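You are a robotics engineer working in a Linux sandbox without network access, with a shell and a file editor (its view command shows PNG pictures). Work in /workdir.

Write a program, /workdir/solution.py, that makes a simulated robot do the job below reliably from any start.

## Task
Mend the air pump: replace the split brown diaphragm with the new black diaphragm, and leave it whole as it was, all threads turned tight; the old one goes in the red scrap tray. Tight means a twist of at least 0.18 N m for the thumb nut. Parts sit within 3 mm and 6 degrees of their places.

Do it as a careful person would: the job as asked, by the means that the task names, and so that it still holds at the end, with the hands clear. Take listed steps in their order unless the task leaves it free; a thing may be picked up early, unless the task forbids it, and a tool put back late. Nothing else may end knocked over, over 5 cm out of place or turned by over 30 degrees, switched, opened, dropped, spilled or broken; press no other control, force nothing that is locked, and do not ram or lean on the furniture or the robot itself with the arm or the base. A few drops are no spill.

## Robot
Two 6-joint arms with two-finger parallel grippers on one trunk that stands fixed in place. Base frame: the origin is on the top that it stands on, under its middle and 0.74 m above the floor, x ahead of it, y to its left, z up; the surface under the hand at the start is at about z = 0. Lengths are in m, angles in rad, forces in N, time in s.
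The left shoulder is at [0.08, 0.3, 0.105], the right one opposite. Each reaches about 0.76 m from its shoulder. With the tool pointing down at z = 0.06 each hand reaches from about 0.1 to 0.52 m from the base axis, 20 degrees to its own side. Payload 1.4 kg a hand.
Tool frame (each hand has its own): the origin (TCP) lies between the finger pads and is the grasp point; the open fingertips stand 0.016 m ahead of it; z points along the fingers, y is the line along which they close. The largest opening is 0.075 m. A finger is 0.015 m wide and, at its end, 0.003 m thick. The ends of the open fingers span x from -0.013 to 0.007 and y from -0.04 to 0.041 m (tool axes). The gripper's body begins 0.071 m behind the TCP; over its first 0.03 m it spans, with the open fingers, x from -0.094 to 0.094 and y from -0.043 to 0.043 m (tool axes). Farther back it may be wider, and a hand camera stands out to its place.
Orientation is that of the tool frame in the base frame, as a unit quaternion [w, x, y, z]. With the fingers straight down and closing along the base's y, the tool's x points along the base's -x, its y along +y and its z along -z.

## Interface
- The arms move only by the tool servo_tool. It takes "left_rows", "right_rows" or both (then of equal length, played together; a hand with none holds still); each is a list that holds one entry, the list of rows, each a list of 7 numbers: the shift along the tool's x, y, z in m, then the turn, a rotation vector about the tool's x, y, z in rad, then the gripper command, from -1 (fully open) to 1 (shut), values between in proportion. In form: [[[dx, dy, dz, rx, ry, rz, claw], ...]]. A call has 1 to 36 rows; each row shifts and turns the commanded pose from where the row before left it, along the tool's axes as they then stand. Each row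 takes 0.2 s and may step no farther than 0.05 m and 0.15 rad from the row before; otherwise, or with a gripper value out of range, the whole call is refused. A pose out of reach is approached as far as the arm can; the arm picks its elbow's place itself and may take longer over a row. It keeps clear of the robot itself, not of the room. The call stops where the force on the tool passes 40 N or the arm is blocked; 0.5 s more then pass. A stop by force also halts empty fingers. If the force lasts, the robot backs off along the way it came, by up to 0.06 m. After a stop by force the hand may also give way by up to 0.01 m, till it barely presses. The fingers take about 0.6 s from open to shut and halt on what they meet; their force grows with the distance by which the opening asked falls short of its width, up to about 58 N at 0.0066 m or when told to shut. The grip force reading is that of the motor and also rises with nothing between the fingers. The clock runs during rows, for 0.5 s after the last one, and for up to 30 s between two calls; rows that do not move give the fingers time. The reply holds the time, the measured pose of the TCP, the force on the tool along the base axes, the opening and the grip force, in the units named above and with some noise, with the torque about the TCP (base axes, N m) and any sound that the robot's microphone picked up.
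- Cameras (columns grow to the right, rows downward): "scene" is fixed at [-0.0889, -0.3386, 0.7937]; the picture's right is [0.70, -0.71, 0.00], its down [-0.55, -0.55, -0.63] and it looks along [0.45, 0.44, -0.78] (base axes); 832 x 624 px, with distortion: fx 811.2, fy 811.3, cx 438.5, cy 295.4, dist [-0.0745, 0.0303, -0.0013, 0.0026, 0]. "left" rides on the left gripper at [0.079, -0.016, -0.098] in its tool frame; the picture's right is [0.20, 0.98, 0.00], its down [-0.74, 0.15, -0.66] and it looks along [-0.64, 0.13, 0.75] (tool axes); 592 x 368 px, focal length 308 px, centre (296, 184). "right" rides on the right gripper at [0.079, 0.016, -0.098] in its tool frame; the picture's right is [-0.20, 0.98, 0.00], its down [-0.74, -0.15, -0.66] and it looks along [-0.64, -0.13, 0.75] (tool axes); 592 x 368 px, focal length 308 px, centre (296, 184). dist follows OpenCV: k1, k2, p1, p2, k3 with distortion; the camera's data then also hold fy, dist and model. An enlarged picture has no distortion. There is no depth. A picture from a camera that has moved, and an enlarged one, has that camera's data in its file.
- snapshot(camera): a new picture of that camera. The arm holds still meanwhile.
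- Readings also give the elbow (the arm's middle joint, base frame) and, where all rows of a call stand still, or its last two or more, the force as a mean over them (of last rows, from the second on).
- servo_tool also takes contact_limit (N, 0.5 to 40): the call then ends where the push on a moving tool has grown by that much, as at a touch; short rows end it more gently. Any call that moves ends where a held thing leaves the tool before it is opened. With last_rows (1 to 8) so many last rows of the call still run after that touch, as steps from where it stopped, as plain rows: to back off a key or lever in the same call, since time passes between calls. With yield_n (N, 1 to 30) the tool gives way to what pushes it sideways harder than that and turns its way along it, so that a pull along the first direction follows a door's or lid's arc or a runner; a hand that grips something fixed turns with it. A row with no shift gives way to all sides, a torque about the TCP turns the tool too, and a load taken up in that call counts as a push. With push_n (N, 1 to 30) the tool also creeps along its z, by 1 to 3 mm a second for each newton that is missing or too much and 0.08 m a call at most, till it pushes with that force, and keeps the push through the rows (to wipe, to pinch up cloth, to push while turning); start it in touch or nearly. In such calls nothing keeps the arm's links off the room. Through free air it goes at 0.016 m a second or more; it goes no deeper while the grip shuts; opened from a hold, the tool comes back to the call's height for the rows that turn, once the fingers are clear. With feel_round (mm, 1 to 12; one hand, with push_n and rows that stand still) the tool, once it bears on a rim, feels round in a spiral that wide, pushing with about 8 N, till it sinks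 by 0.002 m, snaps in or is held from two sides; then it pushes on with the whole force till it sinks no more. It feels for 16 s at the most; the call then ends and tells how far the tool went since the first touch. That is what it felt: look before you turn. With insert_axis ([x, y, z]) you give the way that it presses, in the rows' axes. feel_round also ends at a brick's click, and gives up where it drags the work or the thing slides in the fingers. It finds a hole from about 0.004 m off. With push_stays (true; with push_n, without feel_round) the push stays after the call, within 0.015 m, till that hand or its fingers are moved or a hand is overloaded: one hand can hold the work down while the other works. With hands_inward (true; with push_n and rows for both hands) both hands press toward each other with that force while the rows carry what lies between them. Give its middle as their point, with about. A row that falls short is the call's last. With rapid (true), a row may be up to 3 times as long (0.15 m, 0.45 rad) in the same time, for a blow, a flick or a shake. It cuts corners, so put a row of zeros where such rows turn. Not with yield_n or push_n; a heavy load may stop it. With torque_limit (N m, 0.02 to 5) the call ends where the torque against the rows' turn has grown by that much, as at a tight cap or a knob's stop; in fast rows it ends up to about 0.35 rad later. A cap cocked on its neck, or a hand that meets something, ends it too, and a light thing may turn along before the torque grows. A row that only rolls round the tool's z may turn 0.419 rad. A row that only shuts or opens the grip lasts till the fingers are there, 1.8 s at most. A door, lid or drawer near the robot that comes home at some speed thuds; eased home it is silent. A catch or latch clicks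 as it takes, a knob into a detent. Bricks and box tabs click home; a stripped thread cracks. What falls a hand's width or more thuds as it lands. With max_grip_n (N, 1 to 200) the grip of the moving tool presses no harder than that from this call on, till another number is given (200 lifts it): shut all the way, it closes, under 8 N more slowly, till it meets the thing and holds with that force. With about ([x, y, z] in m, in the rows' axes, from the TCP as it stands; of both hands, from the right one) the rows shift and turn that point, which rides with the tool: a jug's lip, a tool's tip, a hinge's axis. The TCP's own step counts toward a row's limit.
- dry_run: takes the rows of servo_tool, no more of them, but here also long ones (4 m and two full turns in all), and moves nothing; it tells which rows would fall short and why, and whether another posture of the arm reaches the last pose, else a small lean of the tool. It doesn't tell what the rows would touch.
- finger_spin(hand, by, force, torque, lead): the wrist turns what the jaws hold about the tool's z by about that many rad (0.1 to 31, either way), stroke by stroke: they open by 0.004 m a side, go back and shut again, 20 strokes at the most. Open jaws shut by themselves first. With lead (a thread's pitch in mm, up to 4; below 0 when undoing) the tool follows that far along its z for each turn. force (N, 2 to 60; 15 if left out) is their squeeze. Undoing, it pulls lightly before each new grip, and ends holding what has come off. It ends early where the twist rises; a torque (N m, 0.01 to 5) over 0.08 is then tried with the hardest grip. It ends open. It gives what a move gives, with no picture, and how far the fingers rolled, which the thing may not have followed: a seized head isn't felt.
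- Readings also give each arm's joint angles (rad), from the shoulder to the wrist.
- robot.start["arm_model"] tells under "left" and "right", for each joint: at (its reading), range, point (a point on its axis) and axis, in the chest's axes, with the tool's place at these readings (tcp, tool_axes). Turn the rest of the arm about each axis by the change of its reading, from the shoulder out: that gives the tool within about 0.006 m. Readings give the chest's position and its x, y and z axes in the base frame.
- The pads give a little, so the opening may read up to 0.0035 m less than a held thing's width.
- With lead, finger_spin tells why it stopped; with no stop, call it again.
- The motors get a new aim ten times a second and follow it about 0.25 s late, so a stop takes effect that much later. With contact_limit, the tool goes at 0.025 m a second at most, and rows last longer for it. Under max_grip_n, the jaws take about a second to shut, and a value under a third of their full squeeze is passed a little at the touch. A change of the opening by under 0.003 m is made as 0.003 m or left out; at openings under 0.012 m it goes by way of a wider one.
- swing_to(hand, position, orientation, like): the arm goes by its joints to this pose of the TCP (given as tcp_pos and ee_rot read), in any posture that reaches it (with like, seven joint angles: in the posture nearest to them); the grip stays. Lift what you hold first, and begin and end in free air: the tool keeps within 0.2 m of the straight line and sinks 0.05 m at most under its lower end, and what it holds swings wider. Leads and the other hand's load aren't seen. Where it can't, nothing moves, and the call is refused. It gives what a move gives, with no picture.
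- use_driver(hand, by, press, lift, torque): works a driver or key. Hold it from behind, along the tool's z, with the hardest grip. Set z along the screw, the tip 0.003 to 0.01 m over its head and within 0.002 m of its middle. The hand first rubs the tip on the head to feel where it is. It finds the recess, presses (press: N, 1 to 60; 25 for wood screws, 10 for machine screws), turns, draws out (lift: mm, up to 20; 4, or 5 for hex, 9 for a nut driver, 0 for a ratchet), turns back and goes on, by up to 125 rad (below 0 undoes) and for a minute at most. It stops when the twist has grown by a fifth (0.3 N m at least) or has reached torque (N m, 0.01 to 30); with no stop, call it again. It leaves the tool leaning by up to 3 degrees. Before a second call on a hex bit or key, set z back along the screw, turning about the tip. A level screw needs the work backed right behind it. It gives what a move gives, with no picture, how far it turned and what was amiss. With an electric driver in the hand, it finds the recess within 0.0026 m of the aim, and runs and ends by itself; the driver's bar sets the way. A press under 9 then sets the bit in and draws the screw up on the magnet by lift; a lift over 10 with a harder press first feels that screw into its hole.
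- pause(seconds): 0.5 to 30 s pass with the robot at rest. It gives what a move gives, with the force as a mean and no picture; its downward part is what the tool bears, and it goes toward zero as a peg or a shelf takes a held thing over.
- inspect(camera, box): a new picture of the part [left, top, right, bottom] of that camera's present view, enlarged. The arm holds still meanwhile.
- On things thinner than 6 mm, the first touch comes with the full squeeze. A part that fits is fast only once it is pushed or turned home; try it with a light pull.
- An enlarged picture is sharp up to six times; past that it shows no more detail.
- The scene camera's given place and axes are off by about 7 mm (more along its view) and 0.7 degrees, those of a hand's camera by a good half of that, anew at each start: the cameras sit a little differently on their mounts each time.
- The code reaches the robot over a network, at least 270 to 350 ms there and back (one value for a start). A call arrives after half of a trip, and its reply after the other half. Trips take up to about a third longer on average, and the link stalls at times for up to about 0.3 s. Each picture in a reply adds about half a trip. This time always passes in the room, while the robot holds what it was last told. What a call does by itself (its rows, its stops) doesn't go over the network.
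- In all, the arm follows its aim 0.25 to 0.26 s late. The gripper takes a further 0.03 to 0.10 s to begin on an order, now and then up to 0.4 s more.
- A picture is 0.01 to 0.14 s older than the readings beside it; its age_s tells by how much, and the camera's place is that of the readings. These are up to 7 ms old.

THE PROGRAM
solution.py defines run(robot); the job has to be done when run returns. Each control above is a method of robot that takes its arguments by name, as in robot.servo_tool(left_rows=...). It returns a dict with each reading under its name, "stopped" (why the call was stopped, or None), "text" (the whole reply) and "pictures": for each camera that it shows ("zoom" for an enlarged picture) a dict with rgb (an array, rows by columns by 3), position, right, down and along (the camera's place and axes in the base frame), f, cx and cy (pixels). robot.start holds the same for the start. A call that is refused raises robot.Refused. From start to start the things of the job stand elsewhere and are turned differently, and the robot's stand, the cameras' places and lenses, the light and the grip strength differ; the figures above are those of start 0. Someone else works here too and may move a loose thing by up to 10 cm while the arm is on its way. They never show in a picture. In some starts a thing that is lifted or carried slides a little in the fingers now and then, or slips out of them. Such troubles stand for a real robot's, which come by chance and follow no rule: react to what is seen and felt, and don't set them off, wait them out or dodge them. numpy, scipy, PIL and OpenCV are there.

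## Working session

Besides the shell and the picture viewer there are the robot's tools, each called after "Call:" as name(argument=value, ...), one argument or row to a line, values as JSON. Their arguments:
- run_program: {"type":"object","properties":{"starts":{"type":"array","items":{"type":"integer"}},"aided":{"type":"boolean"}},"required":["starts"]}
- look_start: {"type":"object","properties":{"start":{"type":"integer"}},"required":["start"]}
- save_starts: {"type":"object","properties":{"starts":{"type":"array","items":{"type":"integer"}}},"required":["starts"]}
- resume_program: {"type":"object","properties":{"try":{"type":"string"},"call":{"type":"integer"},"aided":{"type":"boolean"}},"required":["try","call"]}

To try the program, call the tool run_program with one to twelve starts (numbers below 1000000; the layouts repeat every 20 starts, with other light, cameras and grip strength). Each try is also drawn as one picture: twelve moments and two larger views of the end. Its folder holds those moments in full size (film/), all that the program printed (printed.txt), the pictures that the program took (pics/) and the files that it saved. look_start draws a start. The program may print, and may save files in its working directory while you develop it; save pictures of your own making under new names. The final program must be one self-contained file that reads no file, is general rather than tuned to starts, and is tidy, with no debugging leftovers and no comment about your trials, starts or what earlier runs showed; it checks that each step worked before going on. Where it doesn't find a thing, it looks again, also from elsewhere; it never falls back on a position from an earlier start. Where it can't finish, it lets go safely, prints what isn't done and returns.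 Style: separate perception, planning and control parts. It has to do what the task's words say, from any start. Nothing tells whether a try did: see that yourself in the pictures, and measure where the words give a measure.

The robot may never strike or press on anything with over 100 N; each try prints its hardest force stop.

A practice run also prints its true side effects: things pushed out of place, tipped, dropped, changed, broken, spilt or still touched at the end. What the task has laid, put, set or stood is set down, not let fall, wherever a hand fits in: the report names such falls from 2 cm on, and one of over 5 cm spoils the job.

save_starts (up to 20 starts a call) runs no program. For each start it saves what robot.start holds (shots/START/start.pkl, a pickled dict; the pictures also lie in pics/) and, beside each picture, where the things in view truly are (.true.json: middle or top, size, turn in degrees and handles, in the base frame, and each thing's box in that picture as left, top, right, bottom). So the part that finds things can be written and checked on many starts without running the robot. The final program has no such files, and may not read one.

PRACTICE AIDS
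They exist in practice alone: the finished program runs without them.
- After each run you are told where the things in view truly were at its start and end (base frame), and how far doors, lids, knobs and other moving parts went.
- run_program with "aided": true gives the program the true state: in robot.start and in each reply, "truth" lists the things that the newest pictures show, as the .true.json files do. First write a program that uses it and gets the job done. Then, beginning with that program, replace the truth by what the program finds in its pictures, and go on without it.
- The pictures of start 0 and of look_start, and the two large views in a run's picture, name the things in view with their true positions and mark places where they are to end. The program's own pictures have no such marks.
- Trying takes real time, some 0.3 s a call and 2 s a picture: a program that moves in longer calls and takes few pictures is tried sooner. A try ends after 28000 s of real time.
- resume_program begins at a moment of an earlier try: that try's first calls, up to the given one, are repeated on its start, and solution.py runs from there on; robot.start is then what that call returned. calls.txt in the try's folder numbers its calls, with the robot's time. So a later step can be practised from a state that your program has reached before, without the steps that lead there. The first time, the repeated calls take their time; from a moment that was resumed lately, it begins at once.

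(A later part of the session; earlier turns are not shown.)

```bash
cd /workdir && cat src/00_head.py src/10_view.py src/20_shapes.py
```

```text
"""Mend the air pump: swap its split diaphragm for the new one and close it up again.

The grid printed on the project board serves as a calibration plate. Every picture is registered
to it, which tells where a hand truly is, and the parts are found by fitting their edges.
"""
from copy import copy
from dataclasses import dataclass, replace
from functools import cache, cached_property, partial
from itertools import groupby, islice, product, takewhile

import cv2
import numpy as np
from numpy.linalg import inv, norm
from scipy.spatial import ConvexHull, cKDTree
from scipy.spatial.transform import Rotation

MM = 0.001
DEG = np.pi / 180
UP = np.array([0.0, 0.0, 1.0])
ZERO = np.zeros(3)


class Trouble(Exception):
    """A step has not worked."""


class Lost(Trouble):
    """A part is not where it was thought to be."""

    def __init__(self, part, how="is not to be seen where it was"):
        super().__init__(f"the {part.name} {how}")
        self.part = part


# ======================================================================================
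# Geometry: poses are 4 x 4 matrices
# ======================================================================================

def rot(vector):
    return cv2.Rodrigues(np.asarray(vector, float))[0]


def rotvec(R):
    return Rotation.from_matrix(R).as_rotvec()


def frame(R=np.eye(3), p=(0, 0, 0)):
    T = np.eye(4)
    T[:3, :3], T[:3, 3] = R, p
    return T


def flat(x=0.0, y=0.0, z=0.0, yaw=0.0):
    return frame(rot([0, 0, yaw]), (x, y, z))


def apply(T, points):
    return np.asarray(points) @ T[:3, :3].T + T[:3, 3]


def raised(T, dz):
    return flat(z=dz) @ T


def nudged(T, twist):
    """T shifted and turned about its own origin, along the axes of the frame it is given in."""
    return frame(rot(twist[3:]) @ T[:3, :3], T[:3, 3] + twist[:3])


def difference(A, B):
    """The twist that nudges A onto B."""
    return np.r_[B[:3, 3] - A[:3, 3], rotvec(B[:3, :3] @ A[:3, :3].T)]


def between(A, B, shift, turn):
    """Poses on the straight way from A to B, without A."""
    twist = difference(A, B)
    count = max(1, int(np.ceil(max(norm(twist[:3]) / shift, norm(twist[3:]) / turn))))
    return [nudged(A, twist * (k + 1) / count) for k in range(count)]


def about(point, turn):
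    """The motion that turns by a rotation vector about a point."""
    R = rot(turn)
    return frame(R, point - R @ point)


def unit(v):
    return np.asarray(v, float) / max(norm(v), 1e-12)


def wrap(angle):
    return (angle + np.pi) % (2 * np.pi) - np.pi


def angle_about(axis, a, b):
    return np.arctan2(axis @ np.cross(a, b), a @ b - (axis @ a) * (axis @ b))


def yaw_of(T):
    return np.arctan2(T[1, 0], T[0, 0])


def tilt_of(T):
    return np.arccos(np.clip(T[2, 2], -1, 1))


def pointing_down(position, heading, lean=0.0):
    """A tool pose with the fingers down, leaning toward the heading, along which the hand's camera looks."""
    return frame(rot([0, 0, heading]) @ rot([0, -lean, 0]) @ np.diag([-1.0, 1.0, -1.0]), position)


# ======================================================================================
# Perception: pictures, and the board's grid as a calibration plate
# ======================================================================================

BOARD_TOP = 9 * MM
BOARD_HALF = np.array([300, 145]) * MM
GRID_PITCH = 40 * MM
GRID_PHASE = np.array([0, 5]) * MM


def sample(image, uv):
    """Bilinear samples at pixel positions of any shape."""
    count = uv[..., 0].size
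    table = np.zeros((-(-max(count, 1) // 512) * 512, 2), np.float32)
    table[:count] = uv.reshape(-1, 2)
    values = cv2.remap(image, table.reshape(-1, 512, 2), None, cv2.INTER_LINEAR, borderMode=cv2.BORDER_REPLICATE)
    return values.reshape((len(table),) + image.shape[2:])[:count].reshape(uv.shape[:-1] + image.shape[2:])


def derivative(image, du, dv):
    return cv2.Sobel(image, cv2.CV_32F, du, dv, ksize=3) / (8 if du + dv == 1 else 4)


class View:
    """An undistorted picture with its camera's pose, as given and as best known."""

    def __init__(self, picture):
        self.f = float(picture["f"])
        self.centre = np.array([picture["cx"], picture["cy"]], float) - 0.5
        self.rgb = np.ascontiguousarray(picture["rgb"])
        self.size = np.array(self.rgb.shape[1::-1])
        if picture.get("dist") is not None:
            lens, ideal = (np.array([[self.f, 0, self.centre[0]], [0, fy, self.centre[1]], [0, 0, 1]])
                           for fy in (picture["fy"], self.f))
            self.rgb = cv2.undistort(self.rgb, lens, np.array(picture["dist"], float), None, ideal)
        u, _, vt = np.linalg.svd(np.array([picture["right"], picture["down"], picture["along"]], float).T)
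        self.given = frame(u @ vt, picture["position"])
        self.pose = self.given.copy()
        self.covered = np.zeros(self.rgb.shape[:2], np.uint8)
        self.registered, self.grey, self.matches = False, None, {}

    @property
    def eye(self):
        return self.pose[:3, 3]

    def project(self, points):
        local = apply(inv(self.pose), points)
        return np.clip(local[..., :2] / np.maximum(local[..., 2:], 1e-4) * self.f + self.centre, -2e4, 2e4)

    def rays(self, uv):
        uv = np.asarray(uv, float)
        return np.concatenate([(uv - self.centre) / self.f, np.ones(uv.shape[:-1] + (1,))], -1)

    def on_plane(self, uv, z, pose=None):
        pose = self.pose if pose is None else pose
        rays = self.rays(uv) @ pose[:3, :3].T
        return pose[:3, 3] + rays * (z - pose[2, 3]) / np.minimum(rays[..., 2:], -1e-3)

    def shows(self, uv, margin=3):
        inside = (uv > margin).all(-1) & (uv < self.size - 1 - margin).all(-1)
        return inside & (sample(self.covered, uv) == 0)

    def mask(self, clouds):
        """The pixels within the outline of any of these clouds of points."""
        mask = np.zeros(self.rgb.shape[:2], np.uint8)
        for cloud in clouds:
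            ahead = cloud[apply(inv(self.pose), cloud)[:, 2] > 5 * MM]
            if len(ahead):
                cv2.fillConvexPoly(mask, cv2.convexHull(np.round(self.project(ahead)).astype(np.int32)), 1)
        return mask

    @cached_property
    def tones(self):
        """Brightness, red over green and blue over green, as logarithms."""
        log = np.log(cv2.GaussianBlur(self.rgb.astype(np.float32), (0, 0), 0.8) + 6)
        return np.dstack([log.mean(2), log[..., 0] - log[..., 1], log[..., 2] - log[..., 1]])

    def balance(self, board, fallback):
        """Takes the board's grey as the measure for colours."""
        spots = np.mgrid[-1:1:70j, -1:1:35j].reshape(2, -1).T * (BOARD_HALF - 0.01)
        spots = apply(board, np.c_[spots, np.full(len(spots), BOARD_TOP)])
        uv = self.project(spots)
        tones = sample(self.tones, uv[self.shows(uv)])
        self.grey = fallback
        if len(tones) > 150:
            light = tones[tones[:, 0] >= np.median(tones[:, 0])]
            tint = np.median(light[:, 1:], axis=0)
            greys = tones[norm(tones[:, 1:] - tint, axis=1) < 0.08]
            if len(greys) > 0.3 * len(tones):
                self.grey = np.r_[np.percentile(greys[:, 0], 60), tint].astype(np.float32)

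    def match(self, colour):
        """From 0 to 1, how well each pixel has a colour, which is given as the ranges of its tones over the grey."""
        if colour not in self.matches:
            low, high = np.array(colour, np.float32).T + self.grey
            within = np.minimum(self.tones - low, high - self.tones) / np.float32([0.2, 0.06, 0.06])
            self.matches[colour] = np.clip(within.min(2) + 0.5, 0, 1)
        return self.matches[colour]

    @cached_property
    def gradients(self):
        colour = cv2.GaussianBlur(self.rgb.astype(np.float32), (0, 0), 0.9) + 14
        features = np.dstack([np.sqrt(colour.mean(2)) / 7, 1.5 * np.log(colour[..., 0] / colour[..., 1]),
                              1.5 * np.log(colour[..., 2] / colour[..., 1])])
        return derivative(features, 1, 0), derivative(features, 0, 1)


def line_filter(angle, width=1.1, length=3.5):
    """Answers to a thin dark line whose normal has this angle."""
    v, u = np.mgrid[-8:9, -8:9]
    across, along = (u * np.cos(angle) + v * np.sin(angle)) / width, (v * np.cos(angle) - u * np.sin(angle)) / length
    bell = np.exp(-(across ** 2 + along ** 2) / 2)
    kernel = bell * (across ** 2 - (bell * across ** 2).sum() / bell.sum())
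    return (kernel / norm(kernel)).astype(np.float32)


def thin_lines(view):
    """Points on thin dark lines over grey ground that stand out from the grain, and the lines' normals."""
    rgb = view.rgb.astype(np.float32)
    grey, angles = rgb.mean(2), np.arange(12) * np.pi / 12
    answers = np.array([cv2.filter2D(grey, -1, line_filter(angle)) for angle in angles])
    strength = answers.max(0)
    crosswise = np.take_along_axis(answers, (answers.argmax(0)[None] + 6) % 12, 0)[0]
    grain = cv2.medianBlur(np.clip(np.abs(crosswise) * 20, 0, 255).astype(np.uint8), 25) / 20 + 0.25
    rows, columns = np.nonzero((strength > 4.5 * grain) & (strength > 3 * np.abs(crosswise)) & (view.covered == 0))
    angle = np.angle(np.exp(2j * angles) @ np.maximum(answers[:, rows, columns], 0) ** 2) / 2
    points, normals = np.c_[columns, rows].astype(float), np.c_[np.cos(angle), np.sin(angle)]
    left, middle, right = (sample(strength, points + k * normals) for k in (-1, 0, 1))
    keep = (middle >= left) & (middle > right)
    offsets = 0.5 * (left - right)[keep] / (left - 2 * middle + right)[keep]
    points, normals = points[keep] + offsets[:, None] * normals[keep], normals[keep]

    along = np.arange(-4, 5, 2)[:, None, None] * normals[:, ::-1] * [-1, 1]
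    before, middle, after = (sample(grey, points + along + 3 * k * normals).mean(0) for k in (-1, 0, 1))
    depth = np.minimum(before, after) - middle
    colour = sample(cv2.GaussianBlur(rgb, (0, 0), 2), points)
    keep = ((depth > 0.25 * np.abs(before - after)) & (depth < 0.3 * middle) & view.shows(points, 5)
            & (np.ptp(colour, axis=1) < 0.33 * (colour.max(1) + 5)) & (middle > 30))
    return points[keep], normals[keep]


class GridFit:
    """Finds a camera's pose in the board's frame from the grid lines in its picture."""

    def __init__(self, view, guess, doubt):
        self.view, self.guess, self.doubt, self.prior = view, guess, doubt, inv(doubt)
        points, normals = thin_lines(view)
        ground = view.on_plane(points, BOARD_TOP, guess)
        keep = (np.abs(ground[:, :2]) < BOARD_HALF + 0.01 + 3 * np.sqrt(doubt[0, 0])).all(1)
        keep &= norm(ground - guess[:3, 3], axis=1) < max(0.5, 2 * guess[2, 3])
        self.rays, self.normals, self.index = view.rays(points[keep]), normals[keep], np.arange(keep.sum())

    def slants(self, R, family=None):
        """How far each point's direction is from that of the grid lines of the nearer family, and that family."""
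        directions = [R[k, :2] - self.rays[:, :2] * R[k, 2] for k in (1, 0)]
        slants = np.array([(d * self.normals).sum(1) / norm(d, axis=1) for d in directions]).T
        family = np.abs(slants).argmin(1) if family is None else family
        return slants[self.index, family], family

    def slopes(self, R, family):
        rays = self.rays @ R.T
        return rays[self.index, family] / -np.minimum(rays[:, 2], -1e-3)

    def orientation(self):
        """The camera's turn from the lines' directions alone."""
        R = self.guess[:3, :3]
        for scale in (0.2, 0.15, 0.1, 0.07, 0.05, 0.04):
            error, family = self.slants(R)
            J = np.array([self.slants(rot(1e-4 * axis) @ R, family)[0] - error for axis in np.eye(3)]).T / 1e-4
            weighted = J.T / (1 + (error / scale) ** 2) ** 2
            R = rot(-np.linalg.solve(weighted @ J + 0.5 * np.eye(3), weighted @ error)) @ R
        return R

    def placed(self, R, pivot):
        """The camera, so turned about the pivot, shifted to agree with the lines' spacing and phase."""
        near = apply(self.guess, pivot) - R @ pivot
        slant, family = self.slants(R)
        slopes = self.slopes(R, family)
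        heights = near[2] - BOARD_TOP + np.linspace(-3, 3, 31) * min(np.sqrt(self.doubt[2, 2]), 8 * MM)
        waves = np.array([np.exp(2j * np.pi * heights[:, None] * slopes[(family == k) & (np.abs(slant) < 0.15)]
                                 / GRID_PITCH).sum(1) for k in (0, 1)])
        best = np.abs(waves).sum(0).argmax()
        xy = GRID_PHASE - np.angle(waves[:, best]) / (2 * np.pi) * GRID_PITCH
        return frame(R, np.r_[xy + GRID_PITCH * np.round((near[:2] - xy) / GRID_PITCH), heights[best] + BOARD_TOP])

    def misses(self, T, family, lines):
        planes = np.zeros((len(lines), 3))
        planes[self.index, family], planes[:, 2] = T[2, 3] - BOARD_TOP, lines - T[:2, 3][family]
        planes = planes @ T[:3, :3]
        return (planes * self.rays).sum(1) / norm(planes[:, :2], axis=1) * self.view.f

    def refine(self, T):
        """A score, the pose, the information that the lines hold on it, and how many points of each family fit."""
        for scale in (8, 6, 4, 3, 2, 1.5, 1, 0.7, 0.5):
            slant, family = self.slants(T[:3, :3])
            place = T[:2, 3][family] + self.slopes(T[:3, :3], family) * (T[2, 3] - BOARD_TOP)
            lines = GRID_PHASE[family] + GRID_PITCH * np.round((place - GRID_PHASE[family]) / GRID_PITCH)
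            error = self.misses(T, family, lines)
            J = np.array([self.misses(nudged(T, 1e-5 * step), family, lines) - error for step in np.eye(6)]).T / 1e-5
            weights = 1 / (1 + (error / scale) ** 2 + (slant / 0.12) ** 4) ** 2
            weighted = J.T * weights / (4 * max(scale, 1) ** 2)
            off, information = difference(T, self.guess), weighted @ J
            T = nudged(T, np.linalg.solve(information + self.prior, self.prior @ off - weighted @ error))
        counts = np.bincount(family[(np.abs(error) < 0.8) & (np.abs(slant) < 0.15)], minlength=2)
        return weights.sum() - off @ self.prior @ off, T, information, counts


def register(view, board, doubt, pivot):
    """Sets the view's pose from the grid and returns its covariance, or None if the grid is not made out.

    `doubt` is the covariance of the view's present pose, and `pivot` the point that is best known in it.
    """
    spin = np.kron(np.eye(2), board[:3, :3])
    grid = GridFit(view, inv(board) @ view.pose, spin.T @ doubt @ spin)
    if len(grid.index) < 80:
        return None
    starts = grid.guess, grid.placed(grid.guess[:3, :3], pivot), grid.placed(grid.orientation(), pivot)
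    _, T, information, counts = max((grid.refine(start) for start in starts), key=lambda result: result[0])
    off = difference(grid.guess, T)
    if counts.min() < 40 or counts.sum() < 0.4 * len(grid.index) or off @ grid.prior @ off > 60:
        return None
    view.pose, view.registered = board @ T, True
    return spin @ inv(information + 0.01 * grid.prior) @ spin.T


# ======================================================================================
# Perception: fitting the edges of known shapes to pictures
# ======================================================================================

def points_along(a, b, step):
    count = max(2, int(norm(np.subtract(b, a)) / step))
    shares = (np.arange(count)[:, None] + 0.5) / count
    return a + shares * np.subtract(b, a), np.tile(unit(np.subtract(b, a)), (count, 1))


class Wire:
    """Straight edges that hide nothing."""
    normals = None

    def __init__(self, segments):
        self.segments = np.array(segments, float)

    def edges(self, eye, step):
        return [points_along(a, b, step) for a, b in self.segments]


class Box(Wire):
    """Corners in millimetres."""

    def __init__(self, low, high):
        low, high = np.array(low) * MM, np.array(high) * MM
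        corners = [np.where(pick, high, low) for pick in np.ndindex(2, 2, 2)]
        super().__init__([(a, b) for a in corners for b in corners if (b > a).sum() == 1 and (b >= a).all()])
        self.normals, self.offsets = np.r_[np.eye(3), -np.eye(3)], np.r_[high, -low]


class Cylinder:
    """Upright, on the x axis, in millimetres; without a top it is just a circle, as the rim of a hole is."""

    def __init__(self, x, radius, bottom, top=None):
        self.middle, self.radius = np.array([x * MM, 0, 0]), radius * MM
        self.heights, self.normals = [z * MM for z in (bottom, top) if z is not None], None
        if top is not None:
            sides = self.spokes(np.arange(20) * np.pi / 10)
            self.normals = np.r_[sides, [UP, -UP]]
            self.offsets = np.r_[sides @ self.middle + 0.985 * self.radius, top * MM, -bottom * MM]

    @staticmethod
    def spokes(angles):
        return np.c_[np.cos(angles), np.sin(angles), np.zeros(len(angles))]

    def edges(self, eye, step):
        spokes = self.spokes(np.linspace(0, 2 * np.pi, max(12, int(2 * np.pi * self.radius / step)), endpoint=False))
        edges = [(self.middle + self.radius * spokes + UP * z, np.cross(UP, spokes)) for z in self.heights]
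        x, y, _ = eye - self.middle
        if len(self.heights) == 2 and np.hypot(x, y) > 1.2 * self.radius:
            for spoke in self.spokes(np.arctan2(y, x) + np.array([-1, 1]) * np.arccos(self.radius / np.hypot(x, y))):
                edges.append(points_along(*(self.middle + self.radius * spoke + UP * z for z in self.heights), step))
        return edges


class Placed:
    """A shape that is moved to a pose."""

    def __init__(self, shape, pose):
        self.shape, self.pose, self.normals = shape, pose, None
        if shape.normals is not None:
            self.normals = shape.normals @ pose[:3, :3].T
            self.offsets = shape.offsets + self.normals @ pose[:3, 3]

    def edges(self, eye, step):
        return [(apply(self.pose, points), directions @ self.pose[:3, :3].T)
                for points, directions in self.shape.edges(apply(inv(self.pose), eye), step)]


def placed(shapes, pose):
    return [Placed(shape, pose) for shape in shapes]


def edge_points(shapes, step=6 * MM):
    return np.vstack([points for shape in shapes for points, _ in shape.edges(UP, step)])


def hits(eye, rays, shapes):
    """Where each ray first meets one of the shapes, in lengths of that ray."""
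    first = np.full(len(rays), np.inf)
    for shape in shapes:
        if shape.normals is not None:
            slopes = rays @ shape.normals.T + 1e-12
            crossings = (shape.offsets - 0.1 * MM - shape.normals @ eye) / slopes
            enter = np.where(slopes < 0, crossings, 0).max(1)
            leave = np.where(slopes > 0, crossings, np.inf).min(1)
            first = np.where(enter < leave, np.minimum(first, enter), first)
    return first


def outline(view, shapes, pose, others=()):
    """The edge points that should show: in the shape's frame, as pixels, and the edges' normals there."""
    eye = apply(inv(pose), view.eye)
    edges = [edge for shape in shapes for edge in shape.edges(eye, max(4 * norm(eye) / view.f, 0.5 * MM))]
    points, directions = (np.vstack(column) for column in zip(*edges))
    keep = view.shows(view.project(apply(pose, points)))
    points, directions = points[keep], directions[keep]
    world = apply(pose, points)
    keep = np.minimum(hits(eye, points - eye, shapes), hits(view.eye, world - view.eye, others)) > 1
    points, directions, uv = points[keep], directions[keep], view.project(world[keep])
    along = view.project(apply(pose, points + 1e-4 * directions)) - uv
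    along /= norm(along, axis=1, keepdims=True) + 1e-12
    return points, uv, along[:, ::-1] * [-1, 1]


def nearest_edges(view, uv, normals, reach):
    """For each point, the offset along its normal to an edge in the picture, and how clear that edge is."""
    offsets = np.arange(-np.ceil(2.5 * reach), np.ceil(2.5 * reach) + 0.1, 0.5)
    du, dv = (sample(gradient, uv[:, None] + normals[:, None] * offsets[:, None]) for gradient in view.gradients)
    nu, nv = normals[:, 0, None, None], normals[:, 1, None, None]
    across, along = norm(du * nu + dv * nv, axis=-1), norm(du * nv - dv * nu, axis=-1)
    middle = across[:, 1:-1]
    peaks = (middle >= across[:, :-2]) & (middle > across[:, 2:]) & (middle > 2 * along[:, 1:-1])
    clarity = peaks * middle ** 2 / (middle ** 2 + 0.025 ** 2)
    best, index = (clarity * np.exp(-0.5 * (offsets[1:-1] / reach) ** 2)).argmax(1), np.arange(len(uv))
    left, centre, right = (across[index, best + k] for k in range(3))
    shift = np.clip(0.25 * (left - right) / np.minimum(left - 2 * centre + right, -1e-9), -0.5, 0.5)
    return offsets[best + 1] + shift, clarity[index, best]


def moved(pose, twist):
    return pose @ frame(rot(twist[3:]), twist[:3])


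class Fit:
    """The pose at which the shapes' edges best match the views.

    `spread` tells how far the pose may lie from the guess, along and about the shapes' own axes. `support` is
    the share of the edge points that were found, and `sigma` the uncertainty that is left.
    """

    def __init__(self, views, shapes, guess, spread, others=(), start=None, reaches=(6, 4, 3, 2, 1.5, 1, 1)):
        self.pose = (guess if start is None else start).copy()
        prior = np.diag(np.maximum(spread, 1e-6) ** -2.0)
        for reach in reaches:
            off = inv(guess) @ self.pose
            information, pull = prior.copy(), -prior @ np.r_[off[:3, 3], rotvec(off[:3, :3])]
            self.found = self.count = 0
            for view in views:
                points, uv, normals = outline(view, shapes(view) if callable(shapes) else shapes, self.pose, others)
                offsets, clarity = nearest_edges(view, uv, normals, reach)
                J = np.array([((view.project(apply(moved(self.pose, 1e-5 * step), points)) - uv) * normals).sum(1)
                              for step in np.eye(6)]).T / 1e-5
                weighted = J.T * clarity / (1 + (offsets / reach) ** 2) ** 2 / 4
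                information += weighted @ J
                pull += weighted @ offsets
                self.found += clarity[np.abs(offsets) < 1.2].sum()
                self.count += len(points)
            self.pose = moved(self.pose, np.linalg.solve(information, pull))
        self.support = self.found / max(self.count, 1)
        self.sigma = np.sqrt(np.diag(inv(information)))
```

```bash
cd /workdir && cat src/22_board.py src/25_fingers.py src/30_parts.py src/32_find.py
```

```text
# ======================================================================================
# Perception: the board
# ======================================================================================

BOARD_CORNERS = np.c_[np.array([(-1, -1), (1, -1), (1, 1), (-1, 1)]) * BOARD_HALF, np.full(4, BOARD_TOP)]
BOARD_RIM = [Wire(list(zip(BOARD_CORNERS, np.roll(BOARD_CORNERS, 1, 0))))]


def find_board(view):
    """The board's pose in a picture from afar, as the greyer rectangle on the table, and how well its rim shows."""
    cell, gap, best = 4 * MM, 2, (-np.inf, None)
    colour = cv2.GaussianBlur(view.rgb.astype(np.float32), (0, 0), 1.5) + 10
    greyness = np.log(colour[..., 2] / colour[..., 0])
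    x, y = np.meshgrid(np.arange(-0.8, 0.8, cell), np.arange(-0.4, 0.4, cell), indexing="ij")
    half = np.round(BOARD_HALF / cell).astype(int)
    for yaw in np.arange(-115, -64, 1.5) * DEG:
        plane = flat(0.33, 0, BOARD_TOP, yaw)
        uv = view.project(apply(plane, np.dstack([x, y, 0 * x])))
        top, score = np.where(view.shows(uv), sample(greyness, uv), np.nan), 0
        for axis, side in product((0, 1), (-1, 1)):
            rise = np.clip(np.nan_to_num(np.roll(top, side * gap, axis) - np.roll(top, -side * gap, axis)), -0.1, 0.3)
            line = np.ones((1, 2 * half[1]) if axis == 0 else (2 * half[0], 1))
            score += np.roll(cv2.filter2D(rise, -1, line, borderType=cv2.BORDER_CONSTANT), -side * half[axis], axis)
        peak = np.unravel_index(score.argmax(), score.shape)
        best = max(best, (score[peak], plane @ flat(x[peak], y[peak], -BOARD_TOP)), key=lambda result: result[0])
    spread = [10 * MM] * 3 + [0.012, 0.012, 0.03]
    fit = Fit([view], BOARD_RIM, best[1], spread, reaches=(8, 6, 4, 3, 2, 1.5, 1, 1))
    return fit.pose, fit.support


def count_squares(view, board):
    """Shifts a view that is registered to the grid by whole squares till the board's rim fits, if that is clear."""
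    shifts = [board @ flat(x * GRID_PITCH, y * GRID_PITCH) for x, y in product((-1, 0, 1), repeat=2)]
    found = np.array([Fit([view], BOARD_RIM, shift, [1 * MM] * 2 + [0] * 4, reaches=(2, 1.5, 1)).found for shift in shifts])
    second, first = found.argsort()[-2:]
    if found[first] < found[second] + 15:
        return False
    view.pose = board @ inv(shifts[first]) @ view.pose
    return True


# ======================================================================================
# Perception: the hand's own fingers
# ======================================================================================

# A finger's outline in the tool's frame, with y counted outward from its pad.
FINGER = np.array([(-66, 3.2, -50), (-4.5, -0.5, 16), (5.2, 0, 16), (5.4, 2.8, 16), (6, 7.5, -12), (6, 24.4, -52),
                   (7, 25, -65), (6, 0, -65), (-80, 3, -65), (-80, 25, -65)]) * MM
FINGER_FACES = [(8, 1, 2, 7), (2, 3, 4, 5, 6, 7), (6, 7, 8, 9)]
FINGER_EDGES = [(0, 1), (2, 3), (3, 4), (4, 5)]
FINGERTIP = 16 * MM
OPEN = 75 * MM


def fingers(gap):
    return [(FINGER + [0, gap / 2, 0]) * [1, side, 1] for side in (-1, 1)]


def finger_mask(view, tool, gap, margin):
    """The pixels that the gripper covers."""
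    mask = np.zeros(view.rgb.shape[:2], np.uint8)
    faces = [finger[list(face)] for finger in fingers(gap) for face in FINGER_FACES]
    faces.append(np.array([(12, -60, -66), (12, 60, -66), (-60, 60, -75), (-60, -60, -75)]) * MM)
    for face in faces:
        cv2.fillPoly(mask, [np.round(view.project(apply(tool, face))).astype(np.int32)], 1)
    return cv2.dilate(mask, cv2.getStructuringElement(cv2.MORPH_ELLIPSE, (2 * margin + 1,) * 2))


def fit_mount(views, given):
    """The camera's true pose in the tool's frame, from the empty fingers' outlines, and how well they fit."""
    def shapes(view):
        return [Wire([finger[list(edge)] for finger in fingers(view.gap) for edge in FINGER_EDGES])]

    views = [copy(view) for view in views]
    for view in views:
        view.pose, view.covered = given, np.zeros_like(view.covered)
    starts = [flat(x * MM, y * MM, z * MM) for x in (-5, 0, 5) for y in (-4, 0, 4) for z in (-6, 0, 6)]
    spread = [5 * MM] * 3 + [0.006] * 3
    start = max((Fit(views[:1], shapes, np.eye(4), spread, start=start, reaches=(5, 3, 2, 1)) for start in starts),
                key=lambda fit: fit.support).pose
    fit = Fit(views, shapes, np.eye(4), spread, start=start)
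    return inv(fit.pose) @ given, fit.support


# ======================================================================================
# Perception: the parts, in millimetres, each with its origin under its middle
# ======================================================================================

BLACK = (-5.0, -0.95), (-0.15, 0.15), (-0.16, 0.22)
BLUE = (-1.7, -0.15), (-0.5, -0.08), (0.05, 0.45)
BRASS = (-1.8, 0.3), (0.05, 0.5), (-1.8, -0.5)
BROWN = (-1.6, -0.25), (0.22, 0.6), (-0.45, -0.04)
RED = (-1.4, 0.2), (0.45, 2.0), (-0.3, 0.25)
TAN = (-2.0, -0.3), (0.13, 0.48), (-0.62, -0.2)

BLOCK = [Box((-77.5, -27.7, 0), (77.5, 27.7, 21))]
STUDS = [Cylinder(x, 3, 22, 66) for x in (-66, 66)] + [Cylinder(x, 2, 67) for x in (-66, 66)]
WORKS = [Cylinder(-44, 6, 22, 38), Cylinder(-44, 2.7, 38, 48), Box((22, -19, 22), (52, 19, 30)),
         Box((27, -10, 30), (47, 10, 34))]
BOSS = [Cylinder(-12, 10.5, 22, 29.5), Cylinder(-12, 9.1, 31)]
CUP = [Cylinder(0, 13.9, 0, 12), Cylinder(0, 2.5, 12, 25), Cylinder(0, 1.5, 26)]
BAR = [Box((-50, -9, 0), (30, 9, 8)), Cylinder(-41, 3.3, 8), Cylinder(-9, 3.3, 8)]
MAGNET = [Box((30, -9, 0), (50, 9, 9))]
HOOD = [Box((-77.7, -27.9, 0), (77.7, 27.9, 35.6)), Cylinder(-66, 3.7, 36), Cylinder(66, 3.7, 36)]
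KNOB = [Cylinder(0, 7.5, 0, 5), Cylinder(0, 12.4, 5, 16), Cylinder(0, 3.1, 16)]
DISH = [Box((-44.5, -44.5, 0), (44.5, 44.5, 22))]


@dataclass(eq=False)
class Kind:
    """How a part looks and how it is handled."""
    patches: dict  # its shapes by colour; the first colour is the one that is searched for
    period: float  # the turn after which it looks the same again; 0 if it is round
    tilts: tuple = (0,)  # at which it may lie
    pinch: tuple = (0, 0, 0)  # the point between the pads
    width: float = 0
    grip: float = 0
    entry: float = 0  # the height over its seat at which its holes meet their pins
    rise: float = 0  # the height over its seat at which it is clear of the pump

    @cached_property
    def footprint(self):
        return np.unique(edge_points(sum(self.patches.values(), []), 0.012).round(3) * [1, 1, 0], axis=0)


NUT = Kind({BRASS: KNOB}, 0, (0, 90 * DEG, np.pi), (0, 0, 10.5 * MM), 25 * MM, 30, 9 * MM, 22 * MM)
COVER = Kind({BROWN: HOOD}, np.pi, (0,), (0, 0, 20 * MM), 56 * MM, 20, 12 * MM, 54 * MM)
LEVER = Kind({BLACK: MAGNET, None: BAR}, 2 * np.pi, (0,), (15 * MM, 0, 4 * MM), 18 * MM, 20, 11 * MM, 35 * MM)
NEW = Kind({BLACK: CUP}, 0, (0, 28 * DEG, 90 * DEG, 131 * DEG), (0, 0, 6 * MM), 28 * MM, 15, 9 * MM, 35 * MM)
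OLD = replace(NEW, patches={TAN: CUP})
TRAY = Kind({RED: DISH}, np.pi / 2)
CHASSIS = Kind({BLUE: BLOCK}, 2 * np.pi)


class Part:
    """A thing that lies at a pose, sits on the pump, or is in a hand; `seat` is its place on the pump."""

    def __init__(self, name, kind, seat=None):
        self.name, self.kind, self.seat = name, kind, seat
        self.pose, self.sits, self.lost, self.examined = None, None, False, False

    @property
    def patches(self):
        return self.kind.patches

    @property
    def shapes(self):
        return [shape for shapes in self.kind.patches.values() for shape in shapes]

    @property
    def period(self):
        return self.kind.period

    def place(self, pose):
        """Takes a new pose, or among those that look the same the one that is turned least from the last."""
        if self.period:
            pose = pose @ flat(yaw=-self.period * np.round(wrap(yaw_of(pose) - yaw_of(self.pose)) / self.period))
        self.pose, self.sits, self.lost = pose, None, False

    def resting(self, x, y, level, yaw, tilt=0.0):
        pose = flat(x, y, 0, yaw) @ frame(rot([0, tilt, 0]))
        return raised(pose, level - apply(pose, edge_points(self.shapes))[:, 2].min())


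class Bench:
    """What is known of the board and the things on it."""

    def __init__(self, board):
        self.board = board
        self.nuts = [Part(f"thumb nut {k + 1}", NUT, flat(x * MM, 0, 58 * MM)) for k, x in enumerate((-66, 66))]
        self.cover = Part("cover", COVER, flat(z=22 * MM))
        self.lever = Part("lever", LEVER, flat(-3 * MM, 0, 38 * MM))
        self.old = Part("old diaphragm", OLD, flat(-12 * MM, 0, 22 * MM))
        self.new = Part("new diaphragm", NEW, self.old.seat)
        self.tray = Part("scrap tray", TRAY)
        self.pump = Pump(self)
        self.parts = [*self.nuts, self.cover, self.lever, self.old, self.new, self.tray, self.pump]
        for part in self.parts[:5]:
            part.sits = part.seat
        for part in self.parts[5:]:
            part.pose, part.lost = board, True

    def pose_of(self, part):
        return part.pose if part.sits is None else self.pump.pose @ part.sits

    def turn_round(self):
        """Takes the pump's other end for the one with the coil."""
        self.pump.pose = self.pump.pose @ flat(yaw=np.pi)
        for part in (*self.nuts, self.cover):
            part.seat = flat(yaw=np.pi) @ part.seat

    def things(self, *left_out):
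        """The shapes of each other thing whose place is known."""
        return [placed(part.shapes_without(left_out) if part is self.pump else part.shapes, part.pose)
                for part in self.parts if part not in left_out and part.sits is None and not part.lost]

    def others(self, *left_out):
        return [shape for shapes in self.things(*left_out) for shape in shapes]

    def level(self, point, carriers=True):
        """The height of what something small would lie on at this point."""
        top = 58 * MM if self.pump.closed else 22 * MM
        for carrier, half, height in ((self.pump, (78, 28), top), (self.tray, (42, 42), 4 * MM)):
            if carriers and not carrier.lost:
                if (np.abs(apply(inv(carrier.pose), point)[:2]) < np.array(half) * MM).all():
                    return BOARD_TOP + height
        return BOARD_TOP if (np.abs(apply(inv(self.board), point)[:2]) < BOARD_HALF).all() else 0.0


class Pump(Part):
    """The chassis with whatever sits on it."""

    def __init__(self, bench):
        super().__init__("pump", CHASSIS)
        self.bench = bench

    @property
    def closed(self):
        return self.bench.cover.sits is not None

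    @property
    def patches(self):
        return {BROWN: placed(HOOD, self.bench.cover.sits)} if self.closed else self.kind.patches

    @property
    def period(self):
        return np.pi if self.closed else self.kind.period

    @property
    def shapes(self):
        return self.shapes_without(())

    def shapes_without(self, left_out):
        bench, inside = self.bench, not self.closed or self.bench.cover in left_out
        members = [part for part in bench.nuts + [bench.cover] + inside * [bench.lever, bench.old, bench.new]
                   if part.sits is not None and part not in left_out]
        return (BLOCK + STUDS + inside * WORKS + (inside and bench.old.sits is bench.new.sits is None) * BOSS
                + [shape for part in members for shape in placed(part.shapes, part.sits)])


# ======================================================================================
# Perception: finding the parts
# ======================================================================================

class Likeness:
    """Tells how well the pixels of a part's colours fill its outline at a pose, and end there."""

    def __init__(self, view, part, others):
        self.view, self.shapes, self.others = view, part.shapes, others
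        self.patches = [(view.match(colour), shapes, edge_points(shapes, 12 * MM))
                        for colour, shapes in part.patches.items() if colour]
        self.taken = view.mask(edge_points([shape], 12 * MM) for shape in others)

    def __call__(self, pose):
        """The likeness, and the share of the part that shows."""
        view, results = self.view, []
        camera = inv(pose) @ view.pose
        for match, shapes, points in self.patches:
            uv = view.project(apply(pose, points))
            pad = 0.2 * np.ptp(uv, axis=0).min() + 1
            uv = uv.min(0) - pad + np.mgrid[0:1:26j, 0:1:26j].reshape(2, -1).T * (np.ptp(uv, axis=0) + 2 * pad)
            rays = view.rays(uv) @ camera[:3, :3].T
            depths = hits(camera[:3, 3], rays, shapes)
            inside = np.isfinite(depths) & (depths < hits(camera[:3, 3], rays, self.shapes) + 1e-6)
            coloured = sample(match, uv)
            counts = view.shows(uv, 0) & ((sample(self.taken, uv) == 0) | inside & (coloured > 0.5))
            union = np.maximum(coloured, inside)[counts].sum()
            results.append(((coloured * inside)[counts].sum() / max(union, 1), inside[counts].sum() / max(inside.sum(), 1)))
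        return np.mean(results, axis=0)

    def score(self, pose):
        likeness, shown = self(pose)
        return likeness * min(1, 0.4 + shown)

    def climb(self, pose, turning):
        """The pose nearby on the same level that is most alike."""
        best = self.score(pose)
        for size in np.array([4, 4, 2, 2, 1, 1]) * np.ptp(self.patches[0][2], axis=0).max() / 25:
            for axis, sign in product((0, 1, 5)[:2 + turning], (-1, 1)):
                trial = nudged(pose, np.eye(6)[axis] * sign * (size if axis < 2 else min(20 * size, 0.2)))
                score = self.score(trial)
                if score > best:
                    pose, best = trial, score
        return pose


class Sighting:
    """A part's pose, fitted to views from a guess, and how much speaks for it."""

    def __init__(self, judges, guess, spread=None, start=None):
        if spread is None:
            spread = [3 * MM] * 3 + [0.15] * 3 if tilt_of(guess) > 0.1 else [3 * MM, 3 * MM, 0, 0, 0, 0.04]
        fit = Fit([judge.view for judge in judges], judges[0].shapes, guess, spread, judges[0].others, start)
        self.pose, self.support, self.found = fit.pose, fit.support, fit.found
        likeness, shown = np.array([judge(fit.pose) for judge in judges]).T
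        self.likeness, self.shown = likeness @ shown / max(shown.sum(), 1e-6), shown.max()
        self.score = (self.likeness + self.support) * min(1, 0.4 + self.shown)
        self.good = self.likeness > 0.45 and self.support > 0.25 and self.likeness + self.support > 0.9 and self.found > 10


def judges_of(views, part, bench):
    others = bench.others(part)
    return [Likeness(view, part, others) for view in views]


def best_of(sightings):
    return max((sighting for sighting in sightings if sighting and sighting.good), key=lambda s: s.score, default=None)


def blobs(view, part, bench, taken):
    """The middles of the patches of a part's colour that are of about its size and lie on or near the board."""
    colour, shapes = next(iter(part.patches.items()))
    mask = cv2.morphologyEx(((view.match(colour) > 0.5) & (view.covered == 0)).astype(np.uint8),
                            cv2.MORPH_OPEN, np.ones((3, 3), np.uint8))
    _, _, stats, middles = cv2.connectedComponentsWithStats(mask)
    points, found = edge_points(shapes), []
    for area, middle in zip(stats[1:, cv2.CC_STAT_AREA], middles[1:]):
        spot = view.on_plane(middle, BOARD_TOP + points[:, 2].mean())
        x, y, _ = apply(inv(bench.board), spot)
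        expected = np.ptp(points, axis=0)[:2].prod() * (view.f / norm(spot - view.eye)) ** 2
        if abs(x) < BOARD_HALF[0] + 0.12 and -0.15 - BOARD_HALF[1] < y < BOARD_HALF[1] + 0.04:
            if 0.15 < area / expected < 4:
                found.append((abs(np.log(area / expected)) + float(sample(taken, middle[None])[0]), middle))
    return [middle for _, middle in sorted(found, key=lambda entry: entry[0])[:5]]


def guesses(view, part, bench, pixel):
    """The poses at which a part could lie with its first patch at this pixel."""
    points = edge_points(next(iter(part.patches.values())))
    centre = (points.min(0) + points.max(0)) / 2 if part.period else part.kind.pinch
    levels = BOARD_TOP + np.array([-9, 0, 4, 22, 58]) * MM
    for tilt in part.kind.tilts:
        lying = part.resting(0, 0, 0, 0, tilt)
        period = part.period or (2 * np.pi if 0 < tilt < np.pi else 0.1)
        for level in levels:
            spot = view.on_plane(pixel, level + apply(lying, centre)[2])
            if abs(bench.level(spot, not part.period) - level) < 1 * MM:
                for yaw in np.arange(0, period, 15 * DEG if part.period else 30 * DEG):
                    pose = flat(z=level, yaw=yaw) @ lying
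                    yield flat(*(spot - apply(pose, centre))[:2]) @ pose


def search(views, part, bench):
    """The best sighting of a part anywhere in the first view, judged by all views."""
    judges, ranked = judges_of(views, part, bench), []

    def promise(pose):
        score = np.mean([judge.score(pose) for judge in judges])
        if None in part.patches:
            return score / 2 + Fit(views[:1], part.shapes, pose, [2 * MM] * 2 + [0] * 3 + [0.1], reaches=(4, 2, 1)).support
        return score + 0.1 * (tilt_of(pose) < 0.1)

    for pixel in blobs(views[0], part, bench, judges[0].taken):
        poses = [(promise(pose), pose) for pose in guesses(views[0], part, bench, pixel)]
        ranked += sorted(poses, key=lambda entry: -entry[0])[:5]
    sightings = []
    for score, pose in sorted(ranked, key=lambda entry: -entry[0])[:7]:
        if score > 0.25:
            turning = None not in part.patches and bool(part.period or tilt_of(pose) > 0.1)
            sighting = Sighting(judges, judges[0].climb(pose, turning))
            if not part.period:
                sighting.score -= 0.7 * sighting.support + 0.03 * (tilt_of(sighting.pose) > 0.2)
            sightings += [sighting] * bool(sighting.shown > 0.35)
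    return best_of(sightings)


def sight_seated(views, part, bench):
    """The best sighting of a part on its pins, at any height."""
    guess = bench.pump.pose @ (part.seat if part.sits is None else part.sits)
    guess[2, 3] = (bench.pump.pose @ part.seat)[2, 3] + 3 * MM
    spread = [0.7 * MM, 0.7 * MM, 8 * MM, 0.01, 0.07, 0.015] if part.period else [0.5 * MM, 0.5 * MM, 8 * MM, 0.02, 0.02, 0]
    judges = judges_of(views, part, bench)
    return best_of(Sighting(judges, guess, spread, raised(guess, dz * MM)) for dz in (-3, 0.5, 4, 8))


def sight_held(views, part, tool, grasp):
    """The grasp as the views show it, after the part may have slid or swung between the pads, or None."""
    held = copy(part)
    held.kind = replace(part.kind, patches={colour: placed(shapes, grasp) for colour, shapes in part.patches.items()})
    judges = [Likeness(view, held, []) for view in views]
    spread = [3 * MM, 0.7 * MM, 4 * MM, 0.01, 0.12, 0.015]
    slides = (0, 0, 0), (0, 4, 0), (-3, 2, 0), (3, 2, 0), (0, 0, 0.15), (0, 0, -0.15)
    starts = [Sighting(judges[:1], tool, spread, moved(tool, np.array([x * MM, 0, z * MM, 0, swing, 0])))
              for x, z, swing in slides]
    return Sighting(judges, tool, spread, max(starts, key=lambda sighting: sighting.score).pose)


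def pump_stays_down(view, bench, nut):
    """Whether the pump stands as it did, rather than hanging by one end from a nut that is being lifted."""
    pose, side = bench.pump.pose, np.sign(nut.seat[0, 3])
    hanging = pose @ about(np.array([-side * 0.078, 0, 0]), [0, -side * 0.06, 0])
    down, up = (Fit([view], bench.pump.shapes, guess, [1 * MM] * 2 + [0] * 3 + [0.005], placed(nut.shapes, nut.pose))
                for guess in (pose, hanging))
    return down.found > up.found


def covers(view, part, footprint, bench):
    """Whether a part's colour shows on a patch of the board where nothing is known to be."""
    known = view.mask(edge_points([shape], 0.012) for shape in bench.others())
    patch = (view.mask([footprint]) > 0) & (known == 0) & (view.covered == 0)
    return patch.sum() > 50 and view.match(next(iter(part.patches)))[patch].mean() > 0.15


def lies_in_tray(bench, part):
    middle = apply(inv(bench.tray.pose) @ part.pose, part.kind.pinch)
    return part.sits is None and np.abs(middle[:2]).max() < 0.035 and middle[2] < 0.022
```

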